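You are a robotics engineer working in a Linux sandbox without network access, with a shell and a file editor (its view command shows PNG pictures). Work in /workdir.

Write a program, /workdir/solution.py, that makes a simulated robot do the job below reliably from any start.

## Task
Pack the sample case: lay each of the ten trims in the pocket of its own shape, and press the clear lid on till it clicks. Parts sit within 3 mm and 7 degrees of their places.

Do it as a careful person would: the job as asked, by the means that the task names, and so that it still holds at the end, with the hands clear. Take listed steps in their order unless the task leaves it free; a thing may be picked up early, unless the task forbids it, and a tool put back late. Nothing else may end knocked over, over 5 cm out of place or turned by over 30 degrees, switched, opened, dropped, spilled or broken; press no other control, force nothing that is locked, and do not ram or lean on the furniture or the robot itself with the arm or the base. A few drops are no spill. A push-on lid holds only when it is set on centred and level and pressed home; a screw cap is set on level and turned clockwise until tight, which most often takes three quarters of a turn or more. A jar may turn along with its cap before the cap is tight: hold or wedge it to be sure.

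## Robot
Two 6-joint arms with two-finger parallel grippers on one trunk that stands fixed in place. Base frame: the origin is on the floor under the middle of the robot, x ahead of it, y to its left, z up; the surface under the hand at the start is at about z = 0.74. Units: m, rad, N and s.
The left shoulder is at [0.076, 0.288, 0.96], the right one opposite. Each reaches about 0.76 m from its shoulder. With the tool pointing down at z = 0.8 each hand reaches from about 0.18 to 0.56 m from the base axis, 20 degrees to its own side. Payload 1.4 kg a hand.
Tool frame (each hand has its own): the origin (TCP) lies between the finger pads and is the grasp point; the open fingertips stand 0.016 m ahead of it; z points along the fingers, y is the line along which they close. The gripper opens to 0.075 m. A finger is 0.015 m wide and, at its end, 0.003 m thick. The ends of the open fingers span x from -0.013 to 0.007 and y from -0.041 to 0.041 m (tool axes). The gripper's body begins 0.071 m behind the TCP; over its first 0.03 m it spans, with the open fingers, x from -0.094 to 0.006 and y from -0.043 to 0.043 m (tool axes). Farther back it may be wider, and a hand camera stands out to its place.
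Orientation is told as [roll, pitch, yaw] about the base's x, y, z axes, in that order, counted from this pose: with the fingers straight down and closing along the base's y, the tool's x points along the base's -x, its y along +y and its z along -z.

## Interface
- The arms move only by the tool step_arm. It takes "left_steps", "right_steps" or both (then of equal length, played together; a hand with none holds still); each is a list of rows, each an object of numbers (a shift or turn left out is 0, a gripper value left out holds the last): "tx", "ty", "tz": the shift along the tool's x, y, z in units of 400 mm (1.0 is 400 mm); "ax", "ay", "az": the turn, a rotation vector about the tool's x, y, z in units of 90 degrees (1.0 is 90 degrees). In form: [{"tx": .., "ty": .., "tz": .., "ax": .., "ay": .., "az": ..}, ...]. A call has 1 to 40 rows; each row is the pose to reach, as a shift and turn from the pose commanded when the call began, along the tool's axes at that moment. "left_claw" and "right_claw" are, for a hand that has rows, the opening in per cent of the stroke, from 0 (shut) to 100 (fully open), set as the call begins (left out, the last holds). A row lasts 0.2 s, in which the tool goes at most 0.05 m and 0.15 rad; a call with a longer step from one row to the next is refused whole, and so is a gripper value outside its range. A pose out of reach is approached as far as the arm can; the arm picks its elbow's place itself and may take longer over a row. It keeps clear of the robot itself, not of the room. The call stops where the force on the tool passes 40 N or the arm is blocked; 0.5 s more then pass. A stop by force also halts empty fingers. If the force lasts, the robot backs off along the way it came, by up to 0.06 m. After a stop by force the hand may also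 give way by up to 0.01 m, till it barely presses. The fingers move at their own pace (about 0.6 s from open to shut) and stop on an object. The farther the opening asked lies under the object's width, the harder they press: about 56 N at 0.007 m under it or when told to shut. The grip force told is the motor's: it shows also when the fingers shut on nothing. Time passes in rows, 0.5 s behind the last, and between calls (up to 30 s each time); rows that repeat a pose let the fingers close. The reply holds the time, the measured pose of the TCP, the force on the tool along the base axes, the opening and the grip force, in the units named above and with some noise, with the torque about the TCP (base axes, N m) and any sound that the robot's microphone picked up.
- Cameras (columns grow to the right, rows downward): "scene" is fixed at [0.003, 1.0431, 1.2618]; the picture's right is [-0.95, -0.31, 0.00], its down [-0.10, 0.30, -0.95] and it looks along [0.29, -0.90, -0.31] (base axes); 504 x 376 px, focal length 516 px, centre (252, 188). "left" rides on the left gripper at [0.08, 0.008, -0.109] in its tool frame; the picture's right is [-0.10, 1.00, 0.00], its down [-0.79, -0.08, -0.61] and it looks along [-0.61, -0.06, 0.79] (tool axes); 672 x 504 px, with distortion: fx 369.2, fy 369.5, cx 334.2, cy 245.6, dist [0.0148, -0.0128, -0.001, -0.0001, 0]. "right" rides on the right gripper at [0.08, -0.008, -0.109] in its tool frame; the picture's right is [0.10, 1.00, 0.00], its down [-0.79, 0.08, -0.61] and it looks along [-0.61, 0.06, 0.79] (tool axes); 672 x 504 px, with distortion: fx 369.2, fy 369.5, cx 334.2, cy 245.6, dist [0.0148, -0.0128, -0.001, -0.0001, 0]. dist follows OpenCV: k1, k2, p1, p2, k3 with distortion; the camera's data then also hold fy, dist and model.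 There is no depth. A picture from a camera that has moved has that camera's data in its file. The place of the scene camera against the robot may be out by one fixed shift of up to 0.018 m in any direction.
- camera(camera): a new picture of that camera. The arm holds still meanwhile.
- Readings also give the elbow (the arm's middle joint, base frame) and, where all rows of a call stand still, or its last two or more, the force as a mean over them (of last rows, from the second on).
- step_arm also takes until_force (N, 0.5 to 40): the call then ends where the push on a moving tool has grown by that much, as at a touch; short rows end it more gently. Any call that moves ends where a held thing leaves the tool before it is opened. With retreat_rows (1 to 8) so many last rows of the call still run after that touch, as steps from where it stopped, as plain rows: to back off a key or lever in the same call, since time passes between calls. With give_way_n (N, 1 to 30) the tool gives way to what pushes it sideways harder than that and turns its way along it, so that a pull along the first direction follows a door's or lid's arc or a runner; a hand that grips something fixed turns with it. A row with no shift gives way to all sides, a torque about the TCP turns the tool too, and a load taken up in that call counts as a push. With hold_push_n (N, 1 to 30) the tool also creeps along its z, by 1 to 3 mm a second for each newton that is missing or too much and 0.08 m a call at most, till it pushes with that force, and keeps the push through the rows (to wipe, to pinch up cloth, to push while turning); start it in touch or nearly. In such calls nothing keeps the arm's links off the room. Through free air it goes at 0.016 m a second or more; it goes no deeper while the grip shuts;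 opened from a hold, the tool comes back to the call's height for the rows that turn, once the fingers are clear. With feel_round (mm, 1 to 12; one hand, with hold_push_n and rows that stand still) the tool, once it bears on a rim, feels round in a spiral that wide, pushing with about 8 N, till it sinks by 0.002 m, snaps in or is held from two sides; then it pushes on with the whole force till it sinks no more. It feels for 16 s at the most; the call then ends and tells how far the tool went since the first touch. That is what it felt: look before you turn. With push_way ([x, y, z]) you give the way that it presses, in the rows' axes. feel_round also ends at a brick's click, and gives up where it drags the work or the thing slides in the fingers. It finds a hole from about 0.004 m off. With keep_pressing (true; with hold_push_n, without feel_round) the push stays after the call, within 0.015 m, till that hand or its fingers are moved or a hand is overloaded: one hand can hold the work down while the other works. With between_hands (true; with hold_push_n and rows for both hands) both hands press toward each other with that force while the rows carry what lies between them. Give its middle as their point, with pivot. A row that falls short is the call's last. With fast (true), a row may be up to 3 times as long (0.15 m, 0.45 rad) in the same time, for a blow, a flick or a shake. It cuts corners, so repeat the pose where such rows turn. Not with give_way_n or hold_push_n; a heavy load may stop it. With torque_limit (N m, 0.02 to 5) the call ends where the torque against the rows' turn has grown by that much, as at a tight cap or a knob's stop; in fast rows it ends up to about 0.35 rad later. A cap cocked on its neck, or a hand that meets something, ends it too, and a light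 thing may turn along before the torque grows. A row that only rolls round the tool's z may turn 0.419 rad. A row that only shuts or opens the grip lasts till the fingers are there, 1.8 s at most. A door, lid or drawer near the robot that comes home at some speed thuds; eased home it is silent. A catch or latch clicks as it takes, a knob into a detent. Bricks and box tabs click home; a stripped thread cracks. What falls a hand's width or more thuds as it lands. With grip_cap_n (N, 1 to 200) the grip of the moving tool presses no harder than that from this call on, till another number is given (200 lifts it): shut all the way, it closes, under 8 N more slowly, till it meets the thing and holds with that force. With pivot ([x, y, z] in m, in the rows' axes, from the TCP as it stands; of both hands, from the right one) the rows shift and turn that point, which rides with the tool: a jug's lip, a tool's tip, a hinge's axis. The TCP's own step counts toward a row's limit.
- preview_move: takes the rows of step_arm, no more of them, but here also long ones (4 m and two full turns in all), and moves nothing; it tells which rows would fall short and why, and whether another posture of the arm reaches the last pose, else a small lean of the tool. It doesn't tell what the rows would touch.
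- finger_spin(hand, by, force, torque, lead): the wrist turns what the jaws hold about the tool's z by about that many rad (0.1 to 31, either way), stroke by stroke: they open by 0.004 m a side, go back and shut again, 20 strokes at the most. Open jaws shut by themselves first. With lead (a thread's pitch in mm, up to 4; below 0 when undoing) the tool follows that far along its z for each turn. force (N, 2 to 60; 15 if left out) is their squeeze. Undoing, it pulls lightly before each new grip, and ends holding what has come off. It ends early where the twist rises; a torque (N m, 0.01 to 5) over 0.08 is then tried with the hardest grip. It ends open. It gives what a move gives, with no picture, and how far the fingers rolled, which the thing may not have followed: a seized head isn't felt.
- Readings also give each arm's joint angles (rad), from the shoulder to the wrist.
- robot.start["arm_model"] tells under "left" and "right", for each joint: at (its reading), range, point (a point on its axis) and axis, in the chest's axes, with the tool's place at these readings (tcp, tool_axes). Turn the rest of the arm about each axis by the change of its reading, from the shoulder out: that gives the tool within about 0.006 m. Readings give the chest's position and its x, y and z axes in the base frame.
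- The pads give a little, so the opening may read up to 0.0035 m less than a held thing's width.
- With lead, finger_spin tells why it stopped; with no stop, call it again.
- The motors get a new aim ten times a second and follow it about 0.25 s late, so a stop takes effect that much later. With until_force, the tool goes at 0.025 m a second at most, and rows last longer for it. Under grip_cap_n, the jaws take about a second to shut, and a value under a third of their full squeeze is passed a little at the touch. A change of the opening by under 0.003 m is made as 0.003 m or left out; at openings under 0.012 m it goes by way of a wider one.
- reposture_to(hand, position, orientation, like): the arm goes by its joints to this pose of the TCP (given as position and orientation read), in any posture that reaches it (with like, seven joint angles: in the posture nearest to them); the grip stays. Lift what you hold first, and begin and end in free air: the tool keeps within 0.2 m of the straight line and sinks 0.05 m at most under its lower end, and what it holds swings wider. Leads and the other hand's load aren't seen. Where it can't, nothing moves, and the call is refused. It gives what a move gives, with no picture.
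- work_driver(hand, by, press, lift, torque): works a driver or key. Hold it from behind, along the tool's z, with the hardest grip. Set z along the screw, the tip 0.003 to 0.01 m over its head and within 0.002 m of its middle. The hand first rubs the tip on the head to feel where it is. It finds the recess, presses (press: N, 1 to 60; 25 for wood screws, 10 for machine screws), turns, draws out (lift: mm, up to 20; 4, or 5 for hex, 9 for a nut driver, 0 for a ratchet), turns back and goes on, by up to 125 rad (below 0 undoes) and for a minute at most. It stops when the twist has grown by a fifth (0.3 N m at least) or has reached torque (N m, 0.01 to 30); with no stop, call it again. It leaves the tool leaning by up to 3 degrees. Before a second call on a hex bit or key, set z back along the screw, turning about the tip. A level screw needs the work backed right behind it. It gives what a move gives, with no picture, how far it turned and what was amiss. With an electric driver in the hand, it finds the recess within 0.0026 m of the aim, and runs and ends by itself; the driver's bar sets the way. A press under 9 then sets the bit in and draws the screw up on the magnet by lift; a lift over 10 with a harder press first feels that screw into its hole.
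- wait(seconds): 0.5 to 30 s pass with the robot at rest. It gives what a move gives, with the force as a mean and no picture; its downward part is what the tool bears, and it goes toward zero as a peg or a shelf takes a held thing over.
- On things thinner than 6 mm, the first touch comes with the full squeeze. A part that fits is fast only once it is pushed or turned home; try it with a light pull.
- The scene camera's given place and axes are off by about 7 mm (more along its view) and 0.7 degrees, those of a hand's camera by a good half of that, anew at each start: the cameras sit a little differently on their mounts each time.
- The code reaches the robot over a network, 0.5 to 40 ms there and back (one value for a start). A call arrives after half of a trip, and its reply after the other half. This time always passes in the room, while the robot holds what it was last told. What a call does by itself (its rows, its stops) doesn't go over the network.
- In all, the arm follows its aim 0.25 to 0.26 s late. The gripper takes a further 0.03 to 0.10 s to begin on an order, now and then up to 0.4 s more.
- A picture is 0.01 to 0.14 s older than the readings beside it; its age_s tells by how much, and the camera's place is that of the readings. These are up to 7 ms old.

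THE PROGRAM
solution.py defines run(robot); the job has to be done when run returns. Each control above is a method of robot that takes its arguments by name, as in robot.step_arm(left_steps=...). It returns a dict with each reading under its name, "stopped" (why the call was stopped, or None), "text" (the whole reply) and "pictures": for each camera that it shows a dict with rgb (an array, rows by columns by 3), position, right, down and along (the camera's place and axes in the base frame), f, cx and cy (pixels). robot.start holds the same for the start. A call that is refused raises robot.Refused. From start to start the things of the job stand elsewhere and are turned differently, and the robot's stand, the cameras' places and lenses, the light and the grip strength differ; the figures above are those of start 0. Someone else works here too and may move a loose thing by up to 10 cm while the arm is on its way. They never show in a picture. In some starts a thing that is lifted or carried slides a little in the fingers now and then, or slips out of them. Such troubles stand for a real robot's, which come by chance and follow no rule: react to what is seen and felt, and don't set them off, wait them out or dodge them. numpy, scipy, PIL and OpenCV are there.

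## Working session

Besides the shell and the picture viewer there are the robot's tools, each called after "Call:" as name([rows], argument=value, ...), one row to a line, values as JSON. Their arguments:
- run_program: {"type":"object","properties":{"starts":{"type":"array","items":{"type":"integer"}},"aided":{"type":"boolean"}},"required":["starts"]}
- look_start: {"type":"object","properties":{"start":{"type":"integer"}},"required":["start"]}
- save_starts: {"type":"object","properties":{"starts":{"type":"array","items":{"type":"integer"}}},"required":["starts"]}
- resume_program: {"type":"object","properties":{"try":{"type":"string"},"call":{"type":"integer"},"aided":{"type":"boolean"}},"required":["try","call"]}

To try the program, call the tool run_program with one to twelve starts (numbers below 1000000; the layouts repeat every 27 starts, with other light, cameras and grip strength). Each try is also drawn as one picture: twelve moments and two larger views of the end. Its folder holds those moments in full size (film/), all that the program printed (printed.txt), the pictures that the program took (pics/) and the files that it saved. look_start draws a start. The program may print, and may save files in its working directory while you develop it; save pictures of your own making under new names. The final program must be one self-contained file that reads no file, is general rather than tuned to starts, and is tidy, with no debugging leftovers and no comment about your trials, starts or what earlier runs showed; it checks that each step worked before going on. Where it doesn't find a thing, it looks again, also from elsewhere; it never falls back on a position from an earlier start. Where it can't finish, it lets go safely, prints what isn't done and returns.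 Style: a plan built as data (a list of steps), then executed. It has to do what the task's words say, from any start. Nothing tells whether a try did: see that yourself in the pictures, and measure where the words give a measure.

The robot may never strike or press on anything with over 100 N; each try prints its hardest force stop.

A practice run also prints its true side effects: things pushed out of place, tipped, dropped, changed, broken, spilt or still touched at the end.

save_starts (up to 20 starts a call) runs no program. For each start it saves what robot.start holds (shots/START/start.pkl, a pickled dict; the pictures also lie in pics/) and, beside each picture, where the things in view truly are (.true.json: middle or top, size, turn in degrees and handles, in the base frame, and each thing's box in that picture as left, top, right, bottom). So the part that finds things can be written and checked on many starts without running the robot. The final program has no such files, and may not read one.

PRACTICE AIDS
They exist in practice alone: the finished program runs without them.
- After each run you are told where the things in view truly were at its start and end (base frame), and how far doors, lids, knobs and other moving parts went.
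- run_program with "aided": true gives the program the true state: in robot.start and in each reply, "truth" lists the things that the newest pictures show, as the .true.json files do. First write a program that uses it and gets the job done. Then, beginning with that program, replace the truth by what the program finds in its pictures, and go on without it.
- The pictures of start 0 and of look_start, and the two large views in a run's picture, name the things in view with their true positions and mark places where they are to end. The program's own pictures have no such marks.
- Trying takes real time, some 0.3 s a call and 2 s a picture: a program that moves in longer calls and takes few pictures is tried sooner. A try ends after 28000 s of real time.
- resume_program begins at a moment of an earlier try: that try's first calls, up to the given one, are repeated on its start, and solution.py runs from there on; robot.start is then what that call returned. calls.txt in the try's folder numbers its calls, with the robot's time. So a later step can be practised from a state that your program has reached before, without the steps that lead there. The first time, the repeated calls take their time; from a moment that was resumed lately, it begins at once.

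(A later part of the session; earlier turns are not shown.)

```bash
cd /workdir; cat src/job.py
```

```text
# -------------------------------------------------------------------- the job

# Where the left hand looks from to survey the table: x, y, yaw and lean; the right hand mirrors it.
SURVEY = [(0.24, 0.40, 0.0, 0.0), (0.36, 0.38, 0.0, 0.05), (0.47, 0.36, 0.0, 0.2), (0.46, 0.28, 0.1, 0.45),
          (0.50, 0.10, 0.0, 0.45), (0.44, 0.10, 0.0, 0.15), (0.32, 0.10, 0.0, 0.0), (0.22, 0.08, 0.0, 0.0)]
# How far a thing is expected to be from where it was thought: along and about its x, y and z.
LYING, ASKEW = (0.004, 0.004, 0.001, 0.01, 0.01, 0.15), (0.004, 0.004, 0.003, 0.12, 0.12, 0.15)
HELD, CASE_NEAR = (0.002, 0.001, 0.001, 0.02, 0.03, 0.03), (0.004, 0.004, 0.0015, 0.006, 0.006, 0.02)
NO_LOAD = np.zeros((0, 3))


class Changed(Setback):
    """A thing is not where it was, through no fault of the move."""


class Stuck(Setback):
    """There is no way on for now."""


def viewpoint(target, yaw, lean, distance):
    """The tool pose from which the hand's camera sees a point well clear of the fingers."""
    R = tool_pose(0, 0, 0, yaw, lean)
    return shift(*(target - apply(R, np.array([0.08, 0, -0.109]) + distance * np.array([-0.39, 0, 0.92])))) @ R


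def nearest_turn(part, found, place):
    """Of the poses that leave a part looking the same, the one most like a given one."""
    if len(part.shape.turns) > 2:
        return found @ pose(rz(yaw_of(inv(found) @ place)))
    return min((found @ pose(rz(math.radians(turn))) for turn in part.shape.turns), key=lambda T: apart(T, place, 1.0))


def off_seat(part, found):
    """Shift and turn of a part, given in the case's frame, from its seat."""
    return untwist(inv(nearest_turn(part, part.seats[0], found)) @ found)


def is_seated(part, found):
    off = off_seat(part, found)
    return np.hypot(*off[:2]) < 0.0028 and off[2] < 0.002 and np.hypot(*off[3:5]) < 0.07 and abs(off[5]) < 0.11


def parallax(views, point):
    """The widest angle, about, between the lines of sight of some pictures to a point."""
    sights = [(view.camera[:3, 3] - point) / np.linalg.norm(view.camera[:3, 3] - point) for view in views]
    return max((np.linalg.norm(a - b) for a, b in itertools.combinations(sights, 2)), default=0.0)


def in_frame(view, frame):
    """A copy of a view with its camera's pose given in another frame."""
    view = copy.copy(view)
    view.camera = inv(frame) @ view.camera
    return view


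class Job:
    def __init__(self, robot):
        self.arms = {side: Arm(robot, side) for side in SIDE}
        self.bench = Bench()
        self.busy = set(self.arms.values())
        self.last_seen = {}
        self.failed = {part: [] for part in TRIMS + [LID]}
        self.alarms = set()
        self.case_lost = False
        self.moves = 0

    # ---- moving about

    def heights(self):
        terrain = Terrain(self.bench) if self.bench.corners else None

        def heights(P):
            plinth = (PLINTH[1] - TABLE + 0.005) * (P[:, 0] < PLINTH[0] + 0.025)
            return np.maximum(terrain.heights(P)[:, 3] if terrain else 0.11, plinth)

        return heights

    def park(self, arms):
        for arm in self.busy & set(arms):
            travel(arm, PARK * (SIDE[arm.side], 1, 1, 1, 1, 1), self.heights(), rest=0)
            self.busy.discard(arm)
            arm.synced = False

    def go(self, arm, q, load=NO_LOAD, opening=None):
        self.park(self.busy - {arm})
        self.busy.add(arm)
        if not arm.synced and arm.tool[2, 3] > TABLE + 0.07:
            arm.sync()
        travel(arm, q, self.heights(), load, opening)
        if not arm.synced:
            arm.sync()

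    def back_off(self):
        """Lets go of whatever is still held and lifts the hands clear."""
        for arm in self.busy:
            if arm.holding:
                arm.play([arm.aimed_joints], arm.width + 0.009)
            rise = TABLE + 0.09 - arm.tool[2, 3]
            if rise > 0:
                lift(arm, rise)

    def viewpoints(self, arm, target, count, distances):
        """Postures, as unlike each other as can be, from which an arm's camera sees a point."""
        heights, options = self.heights(), []
        for turn, lean, distance in itertools.product(np.linspace(-1.7, 1.7, 7), (-0.15, 0.15, 0.45), distances):
            tool = viewpoint(target, bearing(arm, target) + turn, lean, distance)
            q, P = can_reach(arm, tool, FULL_OPEN, 0.15), apply(tool, hand_surface(FULL_OPEN))
            if q is not None and np.all(P[:, 2] > TABLE + heights(P) + 0.015):
                options.append(q)
        chosen = [arm.joints]
        for _ in range(min(count, len(options))):
            chosen.append(max(options, key=lambda q: min(np.linalg.norm((q - c) * (2, 2, 2, 1, 1.5, 0.7)) for c in chosen)))
        return sorted(chosen[1:], key=lambda q: q[5])

    def views_from(self, arm, postures):
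        """Pictures from those of the postures that the arm gets to."""
        for q in postures:
            try:
                self.go(arm, q, opening=FULL_OPEN)
            except Setback as setback:
                dbg('NO VIEW', setback)
                self.back_off()
                continue
            yield arm.look()

    def views_of(self, target, count, distances=(0.25, 0.32)):
        """Pictures of a point, from the nearer arm first."""
        for arm in sorted(self.arms.values(), key=lambda arm: -SIDE[arm.side] * target[1]):
            yield from self.views_from(arm, self.viewpoints(arm, target, count, distances))

    def sweep(self, arm):
        """Pictures of an arm's side of the table."""
        sign = SIDE[arm.side]
        return self.views_from(arm, [inverse(arm.side, tool_pose(x, y * sign, 0.92, yaw * sign, lean))
                                     for x, y, yaw, lean in SURVEY])

    # ---- looking

    def survey(self):
        """Looks over the table with each hand, and learns the arms' errors from the pictures of the case."""
        calibration, views, showing = Calibration(self.arms), {}, {}

        def shows_case(view, centre, half):
            fit = search_case(view, centre, half, {})
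            if fit.share > 0.75 and fit.count > 450:
                calibration.add_case(view, fit.place)
                return True
            return False

        for arm in self.arms.values():
            views[arm] = list(self.sweep(arm))
            if not views[arm]:
                raise Setback("an arm does not move")
            arm.eye = fit_fingers(views[arm], arm.mount, arm.width)[0]
            showing[arm] = [view for view in views[arm] if shows_case(arm.place_view(view), (0.38, 0.04), (0.22, 0.3))]
        if not calibration.places:
            raise Setback("the case was not seen")
        for arm in reversed(self.arms.values()):
            for view in self.views_from(arm, self.viewpoints(arm, calibration.case[:3, 3], 5, (0.25, 0.32))):
                views[arm].append(view)
                if shows_case(view, calibration.case[:2, 3], (0.12, 0.12)):
                    showing[arm].append(view)
        if min(map(len, showing.values())) < 3:
            raise Setback("the case was not seen often enough")
        points = grid((0, 0, 0), (0.12, 0.06), 0.002).reshape(-1, 3)
        points = apply(calibration.case, points[CASE.bright.depth(points) > 2])
        for arm in self.arms.values():
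            arm.white = median_tint(map(arm.place_view, showing[arm][-4:]), points)
        dbg('calibrated', len(calibration.sightings), round(calibration.solve()), len(calibration.places), [np.round(a.errors * 1e3) for a in self.arms.values()])
        self.bench.case = calibration.case
        views = [arm.place_view(view) for arm in views for view in views[arm]]
        self.find(TRIMS + [LID], views)
        self.bench.carve(views)
        self.bench.corners = self.bench.blocks()
        keep('bench', relief=self.bench.relief, case=self.bench.case, loose={p.name: T for p, T in self.bench.loose.items()}, arms={s: (a.errors, a.eye, a.white) for s, a in self.arms.items()})

    def leeway(self, part, place):
        """How freely a part at a place may be fitted: on the case it need not lie flat."""
        return ASKEW if self.bench.on_case(apply(place, part.rim)) and place[2, 3] > TABLE + 0.003 else LYING

    def tops(self, view, part):
        """Where the part's top would be for each patch of its colour, on the table, the case or the lid."""
        bench, eye, tops = self.bench, view.camera[:3, 3], []
        for spot in colour_spots(view, part, 4):
            on_case, on_lid = (toward(eye, spot[None], TABLE + level + part.height)[0] for level in (0.019, LID.TOP))
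            if bench.on_case(on_case, 0.06 if part is LID else 0.005):
                tops.append((on_case, ASKEW))
            if part is not LID and LID in bench.loose and np.all(
                    np.abs(apply(inv(bench.loose[LID]), on_lid)[:2]) < LID.PLATE.max(0) / 1000):
                tops.append((on_lid, LYING))
            if not bench.on_case(spot):
                tops.append((spot, LYING))
        return tops

    def find(self, parts, views):
        """Searches pictures for parts. The surest sightings are taken first, and no two may share a place."""
        leads = [(np.linalg.norm(top - view.camera[:3, 3]), view, part, top, sigma)
                 for view, part in itertools.product(views, parts) for top, sigma in self.tops(view, part)]
        sightings, sure = [], set()
        for distance, view, part, top, sigma in sorted(leads, key=lambda lead: lead[0]):
            if part not in sure:
                fit = search_part(view, part, top, sigma)
                score = fit.score * min(1.0, fit.cover / (0.5 if part is LID else 0.85))
                if score > 0.76:
                    sightings.append((score - 0.3 * distance - 0.06 * (sigma is ASKEW), part, fit.place))
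                if score > 0.9 and sigma is LYING:
                    sure.add(part)
        found = set()
        for score, part, place in sorted(sightings, key=lambda sighting: -sighting[0]):
            others = [other for thing, other in self.bench.places().items() if LID not in (thing, part) and thing is not part]
            if part not in found and all(np.linalg.norm((place - other)[:3, 3] * (1, 1, 1.5)) > 0.012 for other in others):
                found.add(part)
                self.bench.loose[part] = place
                dbg('found', part.name, score, place[:3, 3], round(math.degrees(yaw_of(place))), tilt_of(place))
        return found

    def lose(self, part, place):
        self.bench.loose.pop(part, None)
        self.bench.packed.pop(part, None)
        self.last_seen[part] = place[:3, 3]

    def locate(self, part):
        """Looks for a part where it was last, then in the case, then all over the table."""
        spots = [self.last_seen.pop(part)] if part in self.last_seen else []
        near = [itertools.islice(self.views_of(spot, 3), 3) for spot in spots + [self.bench.case[:3, 3]]]
        for view in itertools.chain(*near, *map(self.sweep, self.arms.values())):
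            if self.find([part], [view]):
                self.make_sure(part)
                if part in self.bench.places():
                    return
        self.last_seen.pop(part, None)
        raise Stuck(f"the {part.name} was not found")

    def make_sure(self, part):
        """One picture does not tell how a trim lies on the case, so it is looked at from more sides."""
        if part is not LID and part in self.bench.loose and self.leeway(part, self.bench.loose[part]) is ASKEW:
            self.examine([part])

    def locate_case(self):
        for view in itertools.chain(self.views_of(self.bench.case[:3, 3], 3), *map(self.sweep, self.arms.values())):
            with contextlib.suppress(Changed):
                return self.refit_case(view)
        raise Stuck("the case was not found")

    def refit_case(self, view, held=()):
        """The case's pose as this picture shows it; it is searched for if it is not where it was."""
        bench = self.bench
        view = masked(view, [*held, *((part, place) for part, place in bench.loose.items() if part is not LID)])
        fit = fit_case(view, bench.case, bench.packed, CASE_NEAR)
        dbg('  case', round(fit.share, 2), fit.count, np.round(untwist(inv(bench.case) @ fit.place) * 1e3, 1))
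        if fit.share < 0.55 or fit.count < 90:
            fit = search_case(view, bench.case[:2, 3], (0.13, 0.13), bench.packed)
            dbg('  case searched', round(fit.share, 2), fit.count, np.round(untwist(inv(bench.case) @ fit.place) * 1e3, 1))
            if fit.share < 0.7 or fit.count < 150:
                self.case_lost = True
                raise Changed("the case is not where it was")
        bench.case, self.case_lost = levelled(fit.place, TABLE + INSERT_TOP), False
        return fit.place

    def refit(self, view, part, place):
        """A loose part's pose as this picture shows it."""
        if part is not LID and in_view(view, part, place) < 0.3:
            raise Setback(f"the {part.name} is hidden")
        sigma = self.leeway(part, place)
        fit = fit_turned([view], part, place, sigma, span=0.006, feet=sigma is LYING)
        if fit.share < 0.8:
            other = search_part(view, part, apply(place, (0, 0, part.height)), sigma)
            fit = other if other.share > fit.share + 0.05 and other.count > fit.count else fit
        dbg('  refit', part.name, round(fit.share, 2), round(fit.score, 2), round(fit.cover, 2), np.round(untwist(inv(place) @ fit.place) * 1e3, 1))
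        keep('refit', part=part.name, seen=inv(view.camera) @ fit.place, share=fit.share, side=view.posture.side, camera=view.camera, width=view.width)
        if fit.share < 0.6 or fit.cover < 0.25:
            self.lose(part, place)
            self.find([part], [view])
            raise Changed(f"the {part.name} is not where it was")
        self.bench.loose[part] = nearest_turn(part, fit.place, place)
        return self.bench.loose[part]

    def watch(self, view, part):
        """Notices if something that lies near a part has been moved."""
        for other, place in list(self.bench.loose.items()):
            near = apart(place, self.bench.loose[part], 0.0) < 0.13 + other.radius
            if near and other is not part and (part, other) not in self.alarms:
                fit = fit_part([view], other, place, self.leeway(other, place), span=0.006)
                if fit.share < 0.6 and fit.cover > (0.2 if other is LID else 0.9):
                    self.alarms.add((part, other))
                    self.lose(other, place)
                    raise Changed(f"the {other.name} is not where it was")

    def refit_held(self, view, arm, part, held):
        """The held part's pose in the tool's frame as this picture shows it, and whether it has slid."""
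        tool = view.camera @ inv(arm.eye)
        place = tool @ held
        fit = fit_part([view], part, place, HELD, turn=yaw_of(inv(held)))
        dbg('  held', round(fit.share, 2), round(fit.score, 2), round(fit.cover, 2), np.round(untwist(inv(place) @ fit.place) * 1e3, 1))
< truncated lines 296-298 >
...its = [fit_part([view], part, fit.place, ASKEW, span=0.006),
                    search_part(view, part, apply(place, (0, 0, part.height)), ASKEW)]
            other = max(fits, key=lambda other: other.share + 0.05 * (other is fits[0]))
            slid = other.share > fit.share + 0.05
            fit = other if slid else fit
            dbg('  held again', slid, round(other.share, 2), round(other.cover, 2), np.round(untwist(inv(place) @ other.place) * 1e3, 1))
        keep('held', part=part.name, seen=inv(view.camera) @ fit.place, share=fit.share, side=view.posture.side, camera=view.camera, width=view.width, prior=held)
        if fit.share < 0.5:
            raise Setback(f"the {part.name} is not as it should be in the hand")
        return nearest_turn(part, inv(tool) @ fit.place, held), slid

    def judge(self, part, views, guess):
        """Notes how a trim lies, from pictures and a guess that are given in the case's frame."""
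        fit = fit_turned(views, part, guess, ASKEW, feet=False)
        dbg('  seated', part.name, len(views), round(fit.share, 2), round(fit.cover, 2), np.round(off_seat(part, fit.place) * 1e3, 1), is_seated(part, fit.place))
        keep('seated', part=part.name, seen=inv(views[0].camera) @ fit.place, share=fit.share, side=views[0].posture.side, camera=self.bench.case @ views[0].camera, width=views[0].width, case=self.bench.case, off=off_seat(part, fit.place), views=len(views))
        self.lose(part, self.bench.case @ guess)
        if fit.share > 0.6 and is_seated(part, fit.place):
            self.bench.packed[part] = levelled(fit.place, -POCKET_DEPTH)
        elif fit.share > 0.6:
            self.bench.loose[part] = self.bench.case @ fit.place

    def examine(self, parts):
        """Looks at trims on the case till each has been seen from well apart, and notes how they lie."""
        bench = self.bench
        guesses = {part: inv(bench.case) @ bench.places()[part] for part in parts}
        showing = {part: [] for part in parts}
        middle = apply(bench.case, np.mean([guess[:3, 3] for guess in guesses.values()], 0))
        for view in self.views_of(middle, 4, (0.19, 0.24)):
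            with contextlib.suppress(Changed):
                view = in_frame(view, self.refit_case(view))
                for part in parts:
                    if in_view(view, part, guesses[part]) > 0.95:
                        showing[part].append(view)
            if all(parallax(showing[part], guesses[part][:3, 3]) > 0.45 for part in parts):
                break
        for part in parts:
            if showing[part]:
                self.judge(part, showing[part], guesses[part])
            elif self.case_lost:
                raise Changed("the case is not where it was")

    # ---- handling

    def approach(self, part, hold, opening):
        """Brings the hand just over a part, looking on the way; gives the landing and the part's place."""
        arm, place = hold.arm, self.bench.loose[part]
        landing = Landing(arm, place @ hold.tool, part.CLEAR)
        hover = shift(z=0.01 + part.height - apply(hold.tool, hand_surface(opening)[:2 * len(FINGER_SURFACE)])[:, 2].min())

        def look():
            view = arm.look()
            seen = self.refit(view, part, place)
            if apart(seen, place, part.radius) > 0.012:
                raise Changed(f"the {part.name} has moved")
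            self.watch(view, part)
            return seen

        tool = place @ hold.tool
        back = UP - tool[:3, 2]
        above = can_reach(arm, shift(*0.075 * back / np.linalg.norm(back)) @ tool, opening)
        self.go(arm, raised(arm, landing.joints(tool), 0.075) if above is None else above, opening=opening)
        place = look()
        for _ in range(3):
            if np.linalg.norm(landing.go(hover @ place @ hold.tool)) < 0.005:
                return landing, look()
        raise Setback(f"the hand does not get over the {part.name}")

    def drag(self, part, move):
        arm, way = move.hold.arm, (move.place - self.bench.loose[part])[:3, 3]
        landing, place = self.approach(part, move.hold, 0.04)
        arm.play([arm.aimed_joints], 0.0)
        landing.go(place @ move.hold.tool)
        self.lose(part, move.place)
        landing.pull(place @ move.hold.tool, way, 3.5)
        arm.play([arm.aimed_joints] * 2, FULL_OPEN)
        if not self.find([part], [arm.look()]):
            self.locate(part)
        dbg('  dragged', (self.bench.loose[part] - place)[:3, 3] if part in self.bench.loose else None, way)
        if (self.bench.places()[part] - place)[:3, 3] @ way < 0.3 * way @ way:
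            raise Setback(f"the {part.name} did not follow the fingertips")

    def take(self, part, hold):
        """Grips a part and lifts it a little; gives its pose in the tool's frame."""
        arm, grip = hold.arm, hold.grip
        landing, place = self.approach(part, hold, grip.opening)
        for slack in (1.0, 1.2, 1.5, 2.0):
            miss = landing.go(place @ hold.tool)
            if abs(miss[2]) < 0.0011 * slack and np.linalg.norm(miss) < 0.0025 * slack:
                break
        else:
            raise Setback(f"the hand does not get down to the {part.name}")
        held = inv(arm.tool) @ place
        held[1, 3] -= apply(held, grip.middle)[1]
        held = held @ hold.tool @ inv(hold.settled)
        self.lose(part, place)
        arm.play([arm.aimed_joints], 0.0)
        dbg('  gripped', arm.width, grip.width, arm.reply[arm.side + '_grasp_force'])
        if not -(0.0065 if grip.firm else 0.012) < arm.width - grip.width < 0.005:
            arm.play([arm.aimed_joints], grip.opening)
            raise Setback(f"the {part.name} was not gripped")
        lift(arm, 0.03)
        return held

    def over(self, part, arm, held, target):
        """Carries a part to above a place; gives the landing."""
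        tool = target @ inv(held)
        landing = Landing(arm, tool, part.CLEAR)
        self.go(arm, raised(arm, landing.joints(tool), 0.04 + part.CLEAR), apply(held, part.rim))
        return landing

    def let_go(self, arm):
        """Opens the fingers and lifts them off; gives a picture from there."""
        arm.play([arm.aimed_joints], arm.width + 0.009)
        lift(arm, 0.045)
        return arm.look()

    def set_down(self, part, hold, held, place):
        """Lays the held part on the table."""
        arm = hold.arm
        landing = self.over(part, arm, held, place)
        with contextlib.suppress(Setback):
            held = self.refit_held(arm.look(), arm, part, held)[0]
        tool = place @ inv(held)
        if pose_cost(arm, shift(z=0.002) @ tool, arm.width, Terrain(self.bench)) == math.inf or arm.solve(tool) is None:
            tool = place @ hold.settled
            tool = shift(z=max(0.0, place[2, 3] - apply(tool @ held, part.rim)[:, 2].min())) @ tool
        landing.go(shift(z=0.012) @ tool)
        landing.go(shift(z=-0.001) @ tool, learn=False)
        self.lose(part, place)
        self.refit(self.let_go(arm), part, levelled(tool @ held, place[2, 3]))

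    def seat(self, part, arm, gripped, seat):
        """Lowers the held part into its seat, till a picture shows that it is in; gives the landing."""
        def sight(low=False):
            nonlocal gripped, target
            view, case = arm.look(), self.bench.case
            held, slid = self.refit_held(view, arm, part, gripped)
            gripped, place = held if slid else gripped, view.camera @ inv(arm.eye) @ held
            if not (low and part is LID):
                target = self.refit_case(view, [(part, place)]) @ seat
            if apart(self.bench.case, case, 0.1) > 0.015:
                raise Changed("the case has moved")
            tool = target @ inv(held)
            if pose_cost(arm, shift(z=0.005) @ tool, arm.width, Terrain(self.bench)) == math.inf:
                raise Setback(f"the {part.name} cannot be seated as it is held")
            return tool, inv(target) @ place, apply(inv(held), hand_surface(arm.width))[:, 2].min()

        target = self.bench.case @ seat
        landing = self.over(part, arm, gripped, target)
        tool, off, tips = sight()
        nudge = np.zeros(3)
        for attempt in range(6):
            landing.go(shift(z=part.CLEAR) @ tool)
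            tool, off, tips = sight()
            depth = 0.001 if part is LID else max(POCKET_DEPTH - tips, 0.0) - 0.0005
            landing.go(shift(*nudge + depth * UP) @ tool, learn=False)
            tool, off, tips = sight(low=True)
            slack = CASE.pockets.depth(apply(seat @ off, part.rim)).min() / 1000
            dbg('  over seat', np.round(untwist(off) * 1e3, 1), 'tips', round(tips * 1e3, 1), 'slack', float(slack * 1e3))
            keep('over', part=part.name, off=off, tips=tips, slack=slack)
            if part is LID:
                if off[2, 3] < 0.005 and np.hypot(*off[:2, 3]) < 0.003:
                    return landing
            elif off[2, 3] < 0.003 and slack > -0.001 or slack > 0.0003 and (off[2, 3] < depth + 0.003 or attempt > 1):
                return landing
            aside = (self.bench.case @ seat)[:3, :2] @ off[:2, 3]
            nudge = np.clip(nudge - 0.6 * aside, -0.0025, 0.0025)
        raise Setback(f"the {part.name} does not go into its seat")

    def deliver(self, part, move, held):
        arm, bench = move.hold.arm, self.bench
        arm.clicked = False
        landing = self.seat(part, arm, held, move.seat)
        if part is LID:
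            landing.press(34)
        bench.packed[part] = move.seat
        view = self.let_go(arm)
        if part is LID:
            if not arm.clicked:
                self.lose(LID, bench.case)
                raise Setback("the lid did not click")
            return
        self.judge(part, [in_frame(view, self.refit_case(view))], move.seat)

    def carry_out(self, part, move):
        """Makes one move. Where it fails, what is still held is laid on the table."""
        hold, origin = move.hold, self.bench.loose[part]
        dbg('MOVE', part.name, hold.arm.side, round(math.degrees(hold.lean)), 'drag' if hold.grip is None else (round(math.degrees(hold.grip.turn)), 'firm' if hold.grip.firm else 'loose', 'relay' if move.seat is None else 'direct'), move.cost)
        held = None
        self.moves += 1
        try:
            if hold.grip is None:
                self.drag(part, move)
                return
            held = self.take(part, hold)
            if move.seat is None:
                self.set_down(part, hold, held, move.place)
            else:
                self.deliver(part, move, held)
        except Setback as setback:
            dbg('SETBACK', setback)
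            if not isinstance(setback, Changed):
                self.failed[part].append(hold)
            if held is not None and hold.arm.holding:
                back = self.planner(part).put_back(hold, hold.arm.tool @ held)
                self.set_down(part, hold, held, back.place if back else origin)
            elif part not in self.bench.places():
                self.last_seen[part] = hold.arm.tool[:3, 3] * (1, 1, 0) + TABLE * UP
            raise

    # ---- the steps

    def planner(self, part):
        return Planner(self.bench, self.arms.values(), part, self.failed[part])

    def pack(self, part):
        """Brings a part into its seat, by as many moves as that takes."""
        bench = self.bench
        for _ in range(12):
            if self.case_lost:
                self.locate_case()
            for other in [other for other in self.last_seen if other not in bench.places() and other is not part]:
                with contextlib.suppress(Stuck):
                    self.locate(other)
            self.make_sure(part)
            if part not in bench.places():
                self.locate(part)
            if part in bench.packed:
                return
            move = self.planner(part).next_move(bench.loose[part])
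            if move is None:
                self.lose(part, bench.loose[part])
                raise Stuck(f"the {part.name} cannot be reached")
            self.carry_out(part, move)
        if part not in bench.packed:
            raise Stuck(f"the {part.name} took too many moves")

    def make_room(self):
        """Moves the lid aside if it lies in the way to the trims that are left."""
        bench = self.bench
        left = [place for part, place in bench.loose.items() if part is not LID]
        if left and LID in bench.loose:
            move = self.planner(LID).make_room(bench.loose[LID], left)
            if move:
                self.carry_out(LID, move)

    def inspect(self):
        """Looks at all the packed trims once more, unless the lid may lie over them."""
        bench = self.bench
        if bench.packed and not (LID in self.last_seen and LID not in bench.loose
                                 or LID in bench.loose and self.leeway(LID, bench.loose[LID]) is ASKEW):
            self.examine(list(bench.packed))

    def close(self):
        if any(trim not in self.bench.packed for trim in TRIMS):
            raise Stuck("not every trim is in its pocket")
        self.pack(LID)


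# ------------------------------------------------------------------- the plan


@dataclass
class Step:
    title: str
    action: object      # does the step, or raises a Setback
    tries: int = 4


def make_plan(job, first):
    """The steps that are still to do, as far as they can be told from what is known."""
    bench = job.bench
    if not bench.corners:
        return [Step("survey the table", job.survey, 2)]
    left = [trim for trim in TRIMS if trim not in bench.packed]
    left.sort(key=lambda trim: reach_to(bench.loose[trim]) if trim in bench.loose else 0.0)
    return ([] if first else [Step("move the lid out of the way", job.make_room)]) + [
        *(Step(f"lay the {trim.name} in its pocket", functools.partial(job.pack, trim)) for trim in left),
        Step("check the pockets", job.inspect), Step("press the lid on", job.close, 1)]


def execute(job, plan):
    for step in plan:
        for _ in range(step.tries):
            try:
                step.action()
                break
            except Setback as setback:
                print(f"{step.title}: {setback}")
                dbg('FAILED', step.title, setback)
                with contextlib.suppress(Setback):
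                    job.back_off()
                if isinstance(setback, Stuck):
                    break


def run(robot):
    job = Job(robot)
    moves = []
    while LID not in job.bench.packed and len(moves) < 10 and moves.count(job.moves) < 3:
        moves.append(job.moves)
        execute(job, make_plan(job, len(moves) < 3))
    with contextlib.suppress(Setback):
        job.park(job.arms.values())
    undone = [part.name for part in TRIMS + [LID] if part not in job.bench.packed]
    print("not done: " + ", ".join(undone) if undone else "the case is packed and closed")
```

```bash
cd /workdir; cat src/plan.py src/bench.py
```

```text
# ------------------------------------------------------------------- planning

RELAY_COST, DRAG_COST = 2.5, 5.5
LEANS = np.radians([0, 10, 20, 28, 35, 41, 46, 51, 56, 60, 63, 65, -12, -24, -36])
PAD = np.array([(x, 0, z) for z in np.arange(15.5, -25, -0.5)
                for x in np.arange(6, np.interp(-z, -FINGER[:, 0], FINGER[:, 1]), -0.5)]) / 1000


@dataclass(eq=False)
class Hold:
    """One way of holding a part."""
    arm: Arm
    grip: Grip
    lean: float
    tool: np.ndarray        # in the part's frame
    cost: float

    @property
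    def settled(self):
        """The tool in the part's frame once the fingers have shut."""
        return shift(*self.grip.middle) @ pose(rz(-self.grip.skew)) @ shift(*-self.grip.middle) @ self.tool


@dataclass
class Move:
    """Take a part with a hold and set it down at a place; a seat is a place in the case's frame."""
    hold: Hold
    cost: float
    place: np.ndarray = None
    seat: np.ndarray = None


def holds_of(part, arms):
    holds = []
    for lean in LEANS:
        R = tool_pose(0, 0, 0, 0, lean)
        pad = apply(R, PAD)
        low = pad[:, 2].min()
        for grip in part.grips:
            touch = np.array([pad[pad[:, 2] < low + part.height - grip.middle[2], 0].mean(), 0, low])
            for quarter in (-0.5, 0.5):
                tool = flat(*grip.middle, grip.turn + quarter * math.pi) @ shift(*-touch) @ R
                holds += [Hold(arm, grip, lean, tool, 2 * lean ** 2 + grip.cost) for arm in arms]
    return holds


def bearing(arm, point):
    return math.atan2(point[1] - BASE_Y * SIDE[arm.side], point[0] - BASE_X)


def reach_to(place):
    return math.hypot(place[0, 3] - BASE_X, abs(place[1, 3]) - BASE_Y)


def clear_of_robot(side, P):
    """Whether the hand's points keep off the robot's plinth and out of the other arm's parking place."""
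    gap = np.maximum(P[:, ::2] - PLINTH, 0)
    return np.linalg.norm(gap, axis=1).min() > 0.02 and (P[:, 1] * SIDE[side]).min() > -0.3


def pose_cost(arm, tool, opening, terrain):
    """What it costs to land the hand at a pose; infinite where it is out of reach or would hit something."""
    links = arm.links(tool)
    if links is None:
        return math.inf
    hand = hand_surface(opening)
    P = apply(tool, hand)
    P[:, 2] -= 0.045 * np.maximum(-hand[:, 2], 0)
    known, unknown, near, _ = terrain.depths(P)
    if known > 0.0005 or unknown > 0.012 or not clear_of_robot(arm.side, P):
        return math.inf
    room = np.minimum(links - JOINT_LOW, JOINT_HIGH - links)
    return (300 * max(unknown, 0) + 30 * np.clip(near, 0, 0.02) + 4 * max(0.9 - links[2] - FORE_ANGLE, 0) ** 2
            + 8 * np.sum(np.maximum(0.25 - room, 0) ** 2) + 0.3 * links[4] ** 2)


def can_reach(arm, tool, opening, margin=JOINT_MARGIN):
    """The joint readings for a pose, if the hand keeps clear of the robot both as it is and as it is read."""
    q = arm.solve(tool, margin)
    if q is not None and all(clear_of_robot(arm.side, apply(T, hand_surface(opening))) for T in (tool, forward(arm.side, q))):
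        return q
    return None


def can_land(arm, tool, opening):
    return all(can_reach(arm, shift(z=rise) @ tool, opening) is not None for rise in (0, 0.03, 0.055))


class Planner:
    """Finds the next move for one part."""

    def __init__(self, bench, arms, part, failed=()):
        self.bench, self.arms, self.part, self.failed = bench, arms, part, failed
        self.terrain = Terrain(bench, [part])
        self.holds = [self.marked(hold) for hold in holds_of(part, arms)]
        self.finals = self.final_moves()

    def marked(self, hold):
        """A hold that is like one that has failed costs more."""
        hold.cost += sum(other.arm is hold.arm and apart(other.tool, hold.tool, 1.0) < 0.2 for other in self.failed)
        return hold

    def final_moves(self):
        moves = []
        for hold, seat in itertools.product(self.holds, self.part.seats):
            if abs(hold.lean) < 0.65 and hold.grip.firm:
                tool = shift(z=0.002) @ self.bench.case @ seat @ hold.tool
                cost = pose_cost(hold.arm, tool, hold.grip.release, self.terrain)
                if cost < math.inf and can_land(hold.arm, tool, hold.grip.opening):
                    moves.append(Move(hold, 2 * (cost + hold.cost), seat=seat))
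        return sorted(moves, key=lambda move: move.cost)

    def takes(self, place):
        """The holds that can take the part from a place, with their costs, the cheapest first."""
        costs = [(hold.cost + pose_cost(hold.arm, place @ hold.tool, hold.grip.opening, self.terrain), hold)
                 for hold in self.holds]
        return [(cost, hold) for cost, hold in sorted(costs, key=lambda pair: pair[0])
                if cost < math.inf and can_land(hold.arm, place @ hold.tool, hold.grip.opening)]

    def direct(self, place, limit=math.inf):
        """The cheapest move from a place straight to the seat, if one costs less than the limit."""
        best, tried = None, set()
        for move in self.finals:
            if move.cost >= limit:
                break
            hold = move.hold
            if hold not in tried:
                tried.add(hold)
                cost = move.cost + pose_cost(hold.arm, place @ hold.tool, hold.grip.opening, self.terrain)
                if cost < limit and can_land(hold.arm, place @ hold.tool, hold.grip.opening):
                    best, limit = Move(hold, cost, seat=move.seat), cost
        return best

    def bare_terrain(self):
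        bench = copy.copy(self.bench)
        bench.loose = {part: place for part, place in bench.loose.items() if part is not self.part}
        return Terrain(bench)

    def free_places(self, count):
        """Places spread over the bare table where the part would lie clear of everything."""
        bench, body = self.bench, self.part.body
        terrain, layer = self.bare_terrain(), 2 if self.part is LID else 3
        draws = np.random.default_rng(0).uniform((0.2, -0.35, -math.pi), (0.72, 0.35, math.pi), (20 * count, 3))
        places = (flat(x, y, TABLE, yaw) for x, y, yaw in draws if bench.on_table((x, y)))
        return itertools.islice((place for place in places if terrain.depths(apply(place, body))[layer] < 0.002), count)

    def onward(self, stop, limit):
        move = self.direct(stop, limit - RELAY_COST)
        return move.cost + RELAY_COST if move else math.inf

    def relay(self, place, takes, onward, limit=math.inf):
        """The cheapest move to a free place; onward(place, limit) tells the cost of what follows from there."""
        takes, best = takes[:16], None
        for stop in self.free_places(500) if takes else ():
            way = 2 * np.linalg.norm((stop - place)[:2, 3])
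            for cost, hold in takes:
                if cost + way >= limit:
                    break
                tool = stop @ hold.settled
                cost += way + pose_cost(hold.arm, tool, hold.grip.opening, self.terrain)
                if cost < limit and can_land(hold.arm, tool, hold.grip.opening):
                    cost += onward(stop, limit - cost)
                    if cost < limit:
                        best, limit = Move(hold, cost, place=stop), cost
                    break
        return best

    def presses(self, place, arm, way):
        """Ways of setting the shut fingertips on the far half of a trim, so as to pull it in a direction."""
        part, own = self.part, way @ place[:3, :3]
        spot = apply(place, part.centre + UP * part.height - own * 0.4 * np.max((part.centre - part.rim) @ own))
        for lean, roll in itertools.product(np.radians([20, 32, 40, 46, 51, 56]), np.radians([-60, 60, -85, 85, -105, 105])):
            R = tool_pose(0, 0, 0, bearing(arm, spot), lean) @ pose(rz(roll))
            tip = apply(R, (0, 0, TIP_AHEAD))
            tip[2] = apply(R, TIPS)[:, 2].min()
            yield self.marked(Hold(arm, None, lean, inv(place) @ shift(*spot - tip) @ R, lean ** 2))

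    def drag(self, place, limit):
        """The first stroke of the cheapest way to pull a trim to where it can be taken. A stroke is so short
        that the fingertips cannot slip off the near edge and flip the trim."""
        part, terrain, best = self.part, self.bare_terrain(), None
        for arm, turn in itertools.product(self.arms, np.radians([0, -25, 25, -50, 50, -75, 75])):
            way = -rz(bearing(arm, place[:3, 3]) + turn)[:, 0]
            stroke = 1.1 * np.max((part.rim - part.centre) @ (way @ place[:3, :3]))
            holds = [(hold.cost + pose_cost(arm, place @ hold.tool, 0.0, terrain), hold) for hold in self.presses(place, arm, way)]
            holds = [(cost, hold) for cost, hold in sorted(holds, key=lambda pair: pair[0])
                     if cost < limit and can_land(arm, place @ hold.tool, 0.0)][:10]
            for step in range(1, 13):
                stop = shift(*way * 0.01 * step) @ place
                holds = [(cost, hold) for cost, hold in holds if step > 3 or arm.solve(stop @ hold.tool) is not None
                         and pose_cost(arm, stop @ hold.tool, 0.0, terrain) < math.inf]
                if not holds or terrain.depths(apply(stop, part.body))[2 if step > 1 else 0] > 0.002:
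                    break
                cost, hold = holds[0]
                cost += 0.1 * step + 0.5 * turn ** 2
                if step % 2 == 0 and cost < limit:
                    cost += min([take for take, _ in self.takes(stop)] + [math.inf])
                    if cost < limit:
                        best, limit = Move(hold, cost, place=shift(*way * stroke) @ place), cost
        return best

    def next_move(self, place):
        """Straight to the seat if that goes well; else by way of a place from which it does."""
        move = self.direct(place)
        if not move or move.cost > RELAY_COST:
            move = self.relay(place, self.takes(place), self.onward, move.cost if move else math.inf) or move
        effort = move.hold.cost + pose_cost(move.hold.arm, place @ move.hold.tool, move.hold.grip.opening,
                                            self.terrain) if move else math.inf
        if effort > DRAG_COST and place[2, 3] < TABLE + 0.005 and self.part is not LID:
            move = self.drag(place, effort - 0.5) or move
        return move

    def put_back(self, hold, place):
        """A move that lays the part, which is in the hand over a place, somewhere on the table."""
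        return self.relay(place, [(0.0, hold)], lambda stop, limit: min(self.onward(stop, limit), 10.0))

    def make_room(self, place, others):
        """A move that takes the part out of the hands' way to some other places."""
        lanes = []
        for other in others:
            base = (BASE_X, math.copysign(BASE_Y, other[1, 3]))
            heading = math.atan2(base[1] - other[1, 3], base[0] - other[0, 3])
            lanes.append(apply(flat(*other[:3, 3], heading), grid((0.07, 0, 0), (0.11, 0.06), 0.01).reshape(-1, 3)))
        lanes, half = np.vstack(lanes), np.abs(self.part.rim).max(0)[:2]

        def onward(stop, limit):
            blocked = np.all(np.abs(apply(inv(stop), lanes)[:, :2]) < half, 1).mean()
            move = self.direct(stop, limit - 100 * blocked)
            return move.cost + 100 * blocked if move else math.inf

        return self.relay(place, self.takes(place), onward, onward(place, math.inf) - 1)

# ------------------------------------------------------------------ the bench


def disc(radius):
    return cv2.getStructuringElement(cv2.MORPH_ELLIPSE, (2 * radius + 1,) * 2)


class Bench:
    """Where the case and the parts are, and how high everything else stands on the table."""
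    CELL = 0.002
    POINTS = grid((0.45, 0, TABLE), (0.5, 0.7), CELL)
    LEVELS = (0.0, 0.006, 0.01, 0.015, 0.02, 0.027, 0.035, 0.045, 0.06, 0.08, 0.1, 0.13, 0.16, 0.2, 0.3)
    TAPE = np.array([0.05, 0.0, -0.2])
    # Wood varies most in brightness, less in how deep its colour is, and least in hue.
    GRAIN = np.array([(1, 0, 0), (0, 0.55, 0.83), (0, -0.83, 0.55)]) / (0.8, 0.2, 0.05)

    def __init__(self):
        self.case = None
        self.loose = {}         # part: its place
        self.packed = {}        # part: its place in the case's frame
        self.corners = []       # points known to be on the table
        self.relief = np.where(self.POINTS[..., 0] < 0.24, 0.06, 0.3).astype(np.float32)

    @classmethod
    def cells(cls, P):
        return (P[..., :2] - cls.POINTS[0, 0, :2]) / cls.CELL

    def places(self):
        return {**self.loose, **{part: self.case @ seat for part, seat in self.packed.items()}}

    def blocks(self, without=()):
        """The corners of each known block in the base frame, but for the gripped blocks of some parts."""
        things = [(CASE.blocks, self.case)]
        things += [(part.blocks[:-1] if part in without else part.blocks, place) for part, place in self.places().items()]
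        return [apply(place, block_corners(block)) for blocks, place in things for block in blocks]

    def covered(self, eye):
        """The cells that known things hide from a point of view."""
        mask = np.zeros(self.relief.shape, np.uint8)
        for corners in self.blocks():
            shadow = cv2.convexHull(np.round(self.cells(toward(eye, corners, TABLE))).astype(np.int32))
            cv2.fillConvexPoly(mask, shadow, 1)
        return cv2.dilate(mask, disc(3))

    def free_cells(self, view, wood):
        """The cells to which a picture shows a free way: bare table, tape, and known things."""
        tint, shown = rectified(view, self.POINTS, view.tint)
        away, to_tape = cv2.blur(tint, (3, 3)) - view.white - wood, self.TAPE - wood
        mix = np.clip(away @ to_tape / (to_tape @ to_tape), 0, 1)[..., None]
        pale = (np.linalg.norm((away - mix * to_tape) * (0.2, 1, 1), axis=2) < 0.11) & (mix[..., 0] > 0.3)
        unlike, known = away @ self.GRAIN, self.covered(view.camera[:3, 3])
        bare = (np.linalg.norm(unlike, axis=2) < 1).astype(np.uint8)
        tape = pale & cv2.morphologyEx(bare | known, cv2.MORPH_CLOSE, disc(9))
        free = cv2.morphologyEx(bare | known | tape, cv2.MORPH_CLOSE, disc(1))
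        # Through a clear thing the wood only looks a little greyer.
        veiled = (unlike[..., 1] < -0.45) & (cv2.dilate(known | tape, disc(1)) == 0)
        things = (1 - free) * shown
        for _ in range(12):
            things |= cv2.dilate(things, disc(1)) & veiled
        free = cv2.erode((1 - things) * shown, disc(1))
        regions = cv2.connectedComponents(free)[1]
        return free & np.isin(regions, regions[known > 0])

    def carve(self, views):
        """Lowers the relief to what no free ray passes through; things may widen toward their tops."""
        middle = np.all(np.abs(self.POINTS[..., :2] - self.case[:2, 3] - (0.12, 0)) < 0.22, 2)
        wood = median_tint(views, self.POINTS[middle & (self.covered(10 * UP) == 0)][::9], white=True)
        solid = np.ones((len(self.LEVELS), *self.relief.shape), np.uint8)
        for view in views:
            eye, free = view.camera[:3, 3], self.free_cells(view, wood)
            for layer, level in zip(solid, self.LEVELS):
                scale = 1 - level / (eye[2] - TABLE)
                if scale > 0.1:
                    shrink = np.c_[np.eye(2) * scale, self.cells(eye) * (1 - scale)]
                    layer &= 1 - cv2.warpAffine(free, shrink, free.shape[::-1], flags=cv2.INTER_NEAREST)
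        standing, tops = solid[0], np.zeros_like(self.relief)
        for layer, (low, high) in zip(solid, itertools.pairwise(self.LEVELS)):
            standing = standing & layer
            tops[standing > 0] = high
            standing = cv2.dilate(standing, disc(round(0.4 * (high - low) / self.CELL) * (high < 0.09)))
        self.relief = np.minimum(self.relief, tops)

    def on_case(self, P, margin=0.0):
        return bool(np.all(np.abs(apply(inv(self.case), P)[..., :2]) < CASE_BASE.max(0) / 1000 + margin, -1).any())

    def on_table(self, P):
        hull = cv2.convexHull(np.vstack(self.corners)[:, :2].astype(np.float32))
        return cv2.pointPolygonTest(hull, (float(P[0]), float(P[1])), True) > 0.01


class Terrain:
    """Heights for planning, with a narrow and a wide margin round everything."""

    def __init__(self, bench, without=()):
        known = np.zeros_like(bench.relief)
        for corners in sorted(bench.blocks(without), key=lambda corners: corners[:, 2].max()):
            outline = cv2.convexHull(np.round(bench.cells(corners) * 16).astype(np.int32))
            cv2.fillConvexPoly(known, outline, float(corners[:, 2].max() - TABLE), shift=4)
        every = np.maximum(known, bench.relief)
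        self.layers = np.dstack([cv2.dilate(known, disc(1)), cv2.dilate(bench.relief, disc(1)),
                                 cv2.dilate(every, disc(4)), cv2.dilate(every, disc(10))])

    def heights(self, P):
        """Over the table at these points: known things, unknown things, and all with 8 and 20 mm of margin."""
        u, v = np.clip(np.round(Bench.cells(P)).astype(int), 0, np.array(self.layers.shape[1::-1]) - 1).T
        return self.layers[v, u]

    def depths(self, P):
        """How deep the points reach into each of the four layers."""
        return (self.heights(P) + TABLE - P[:, 2:]).max(0)
```

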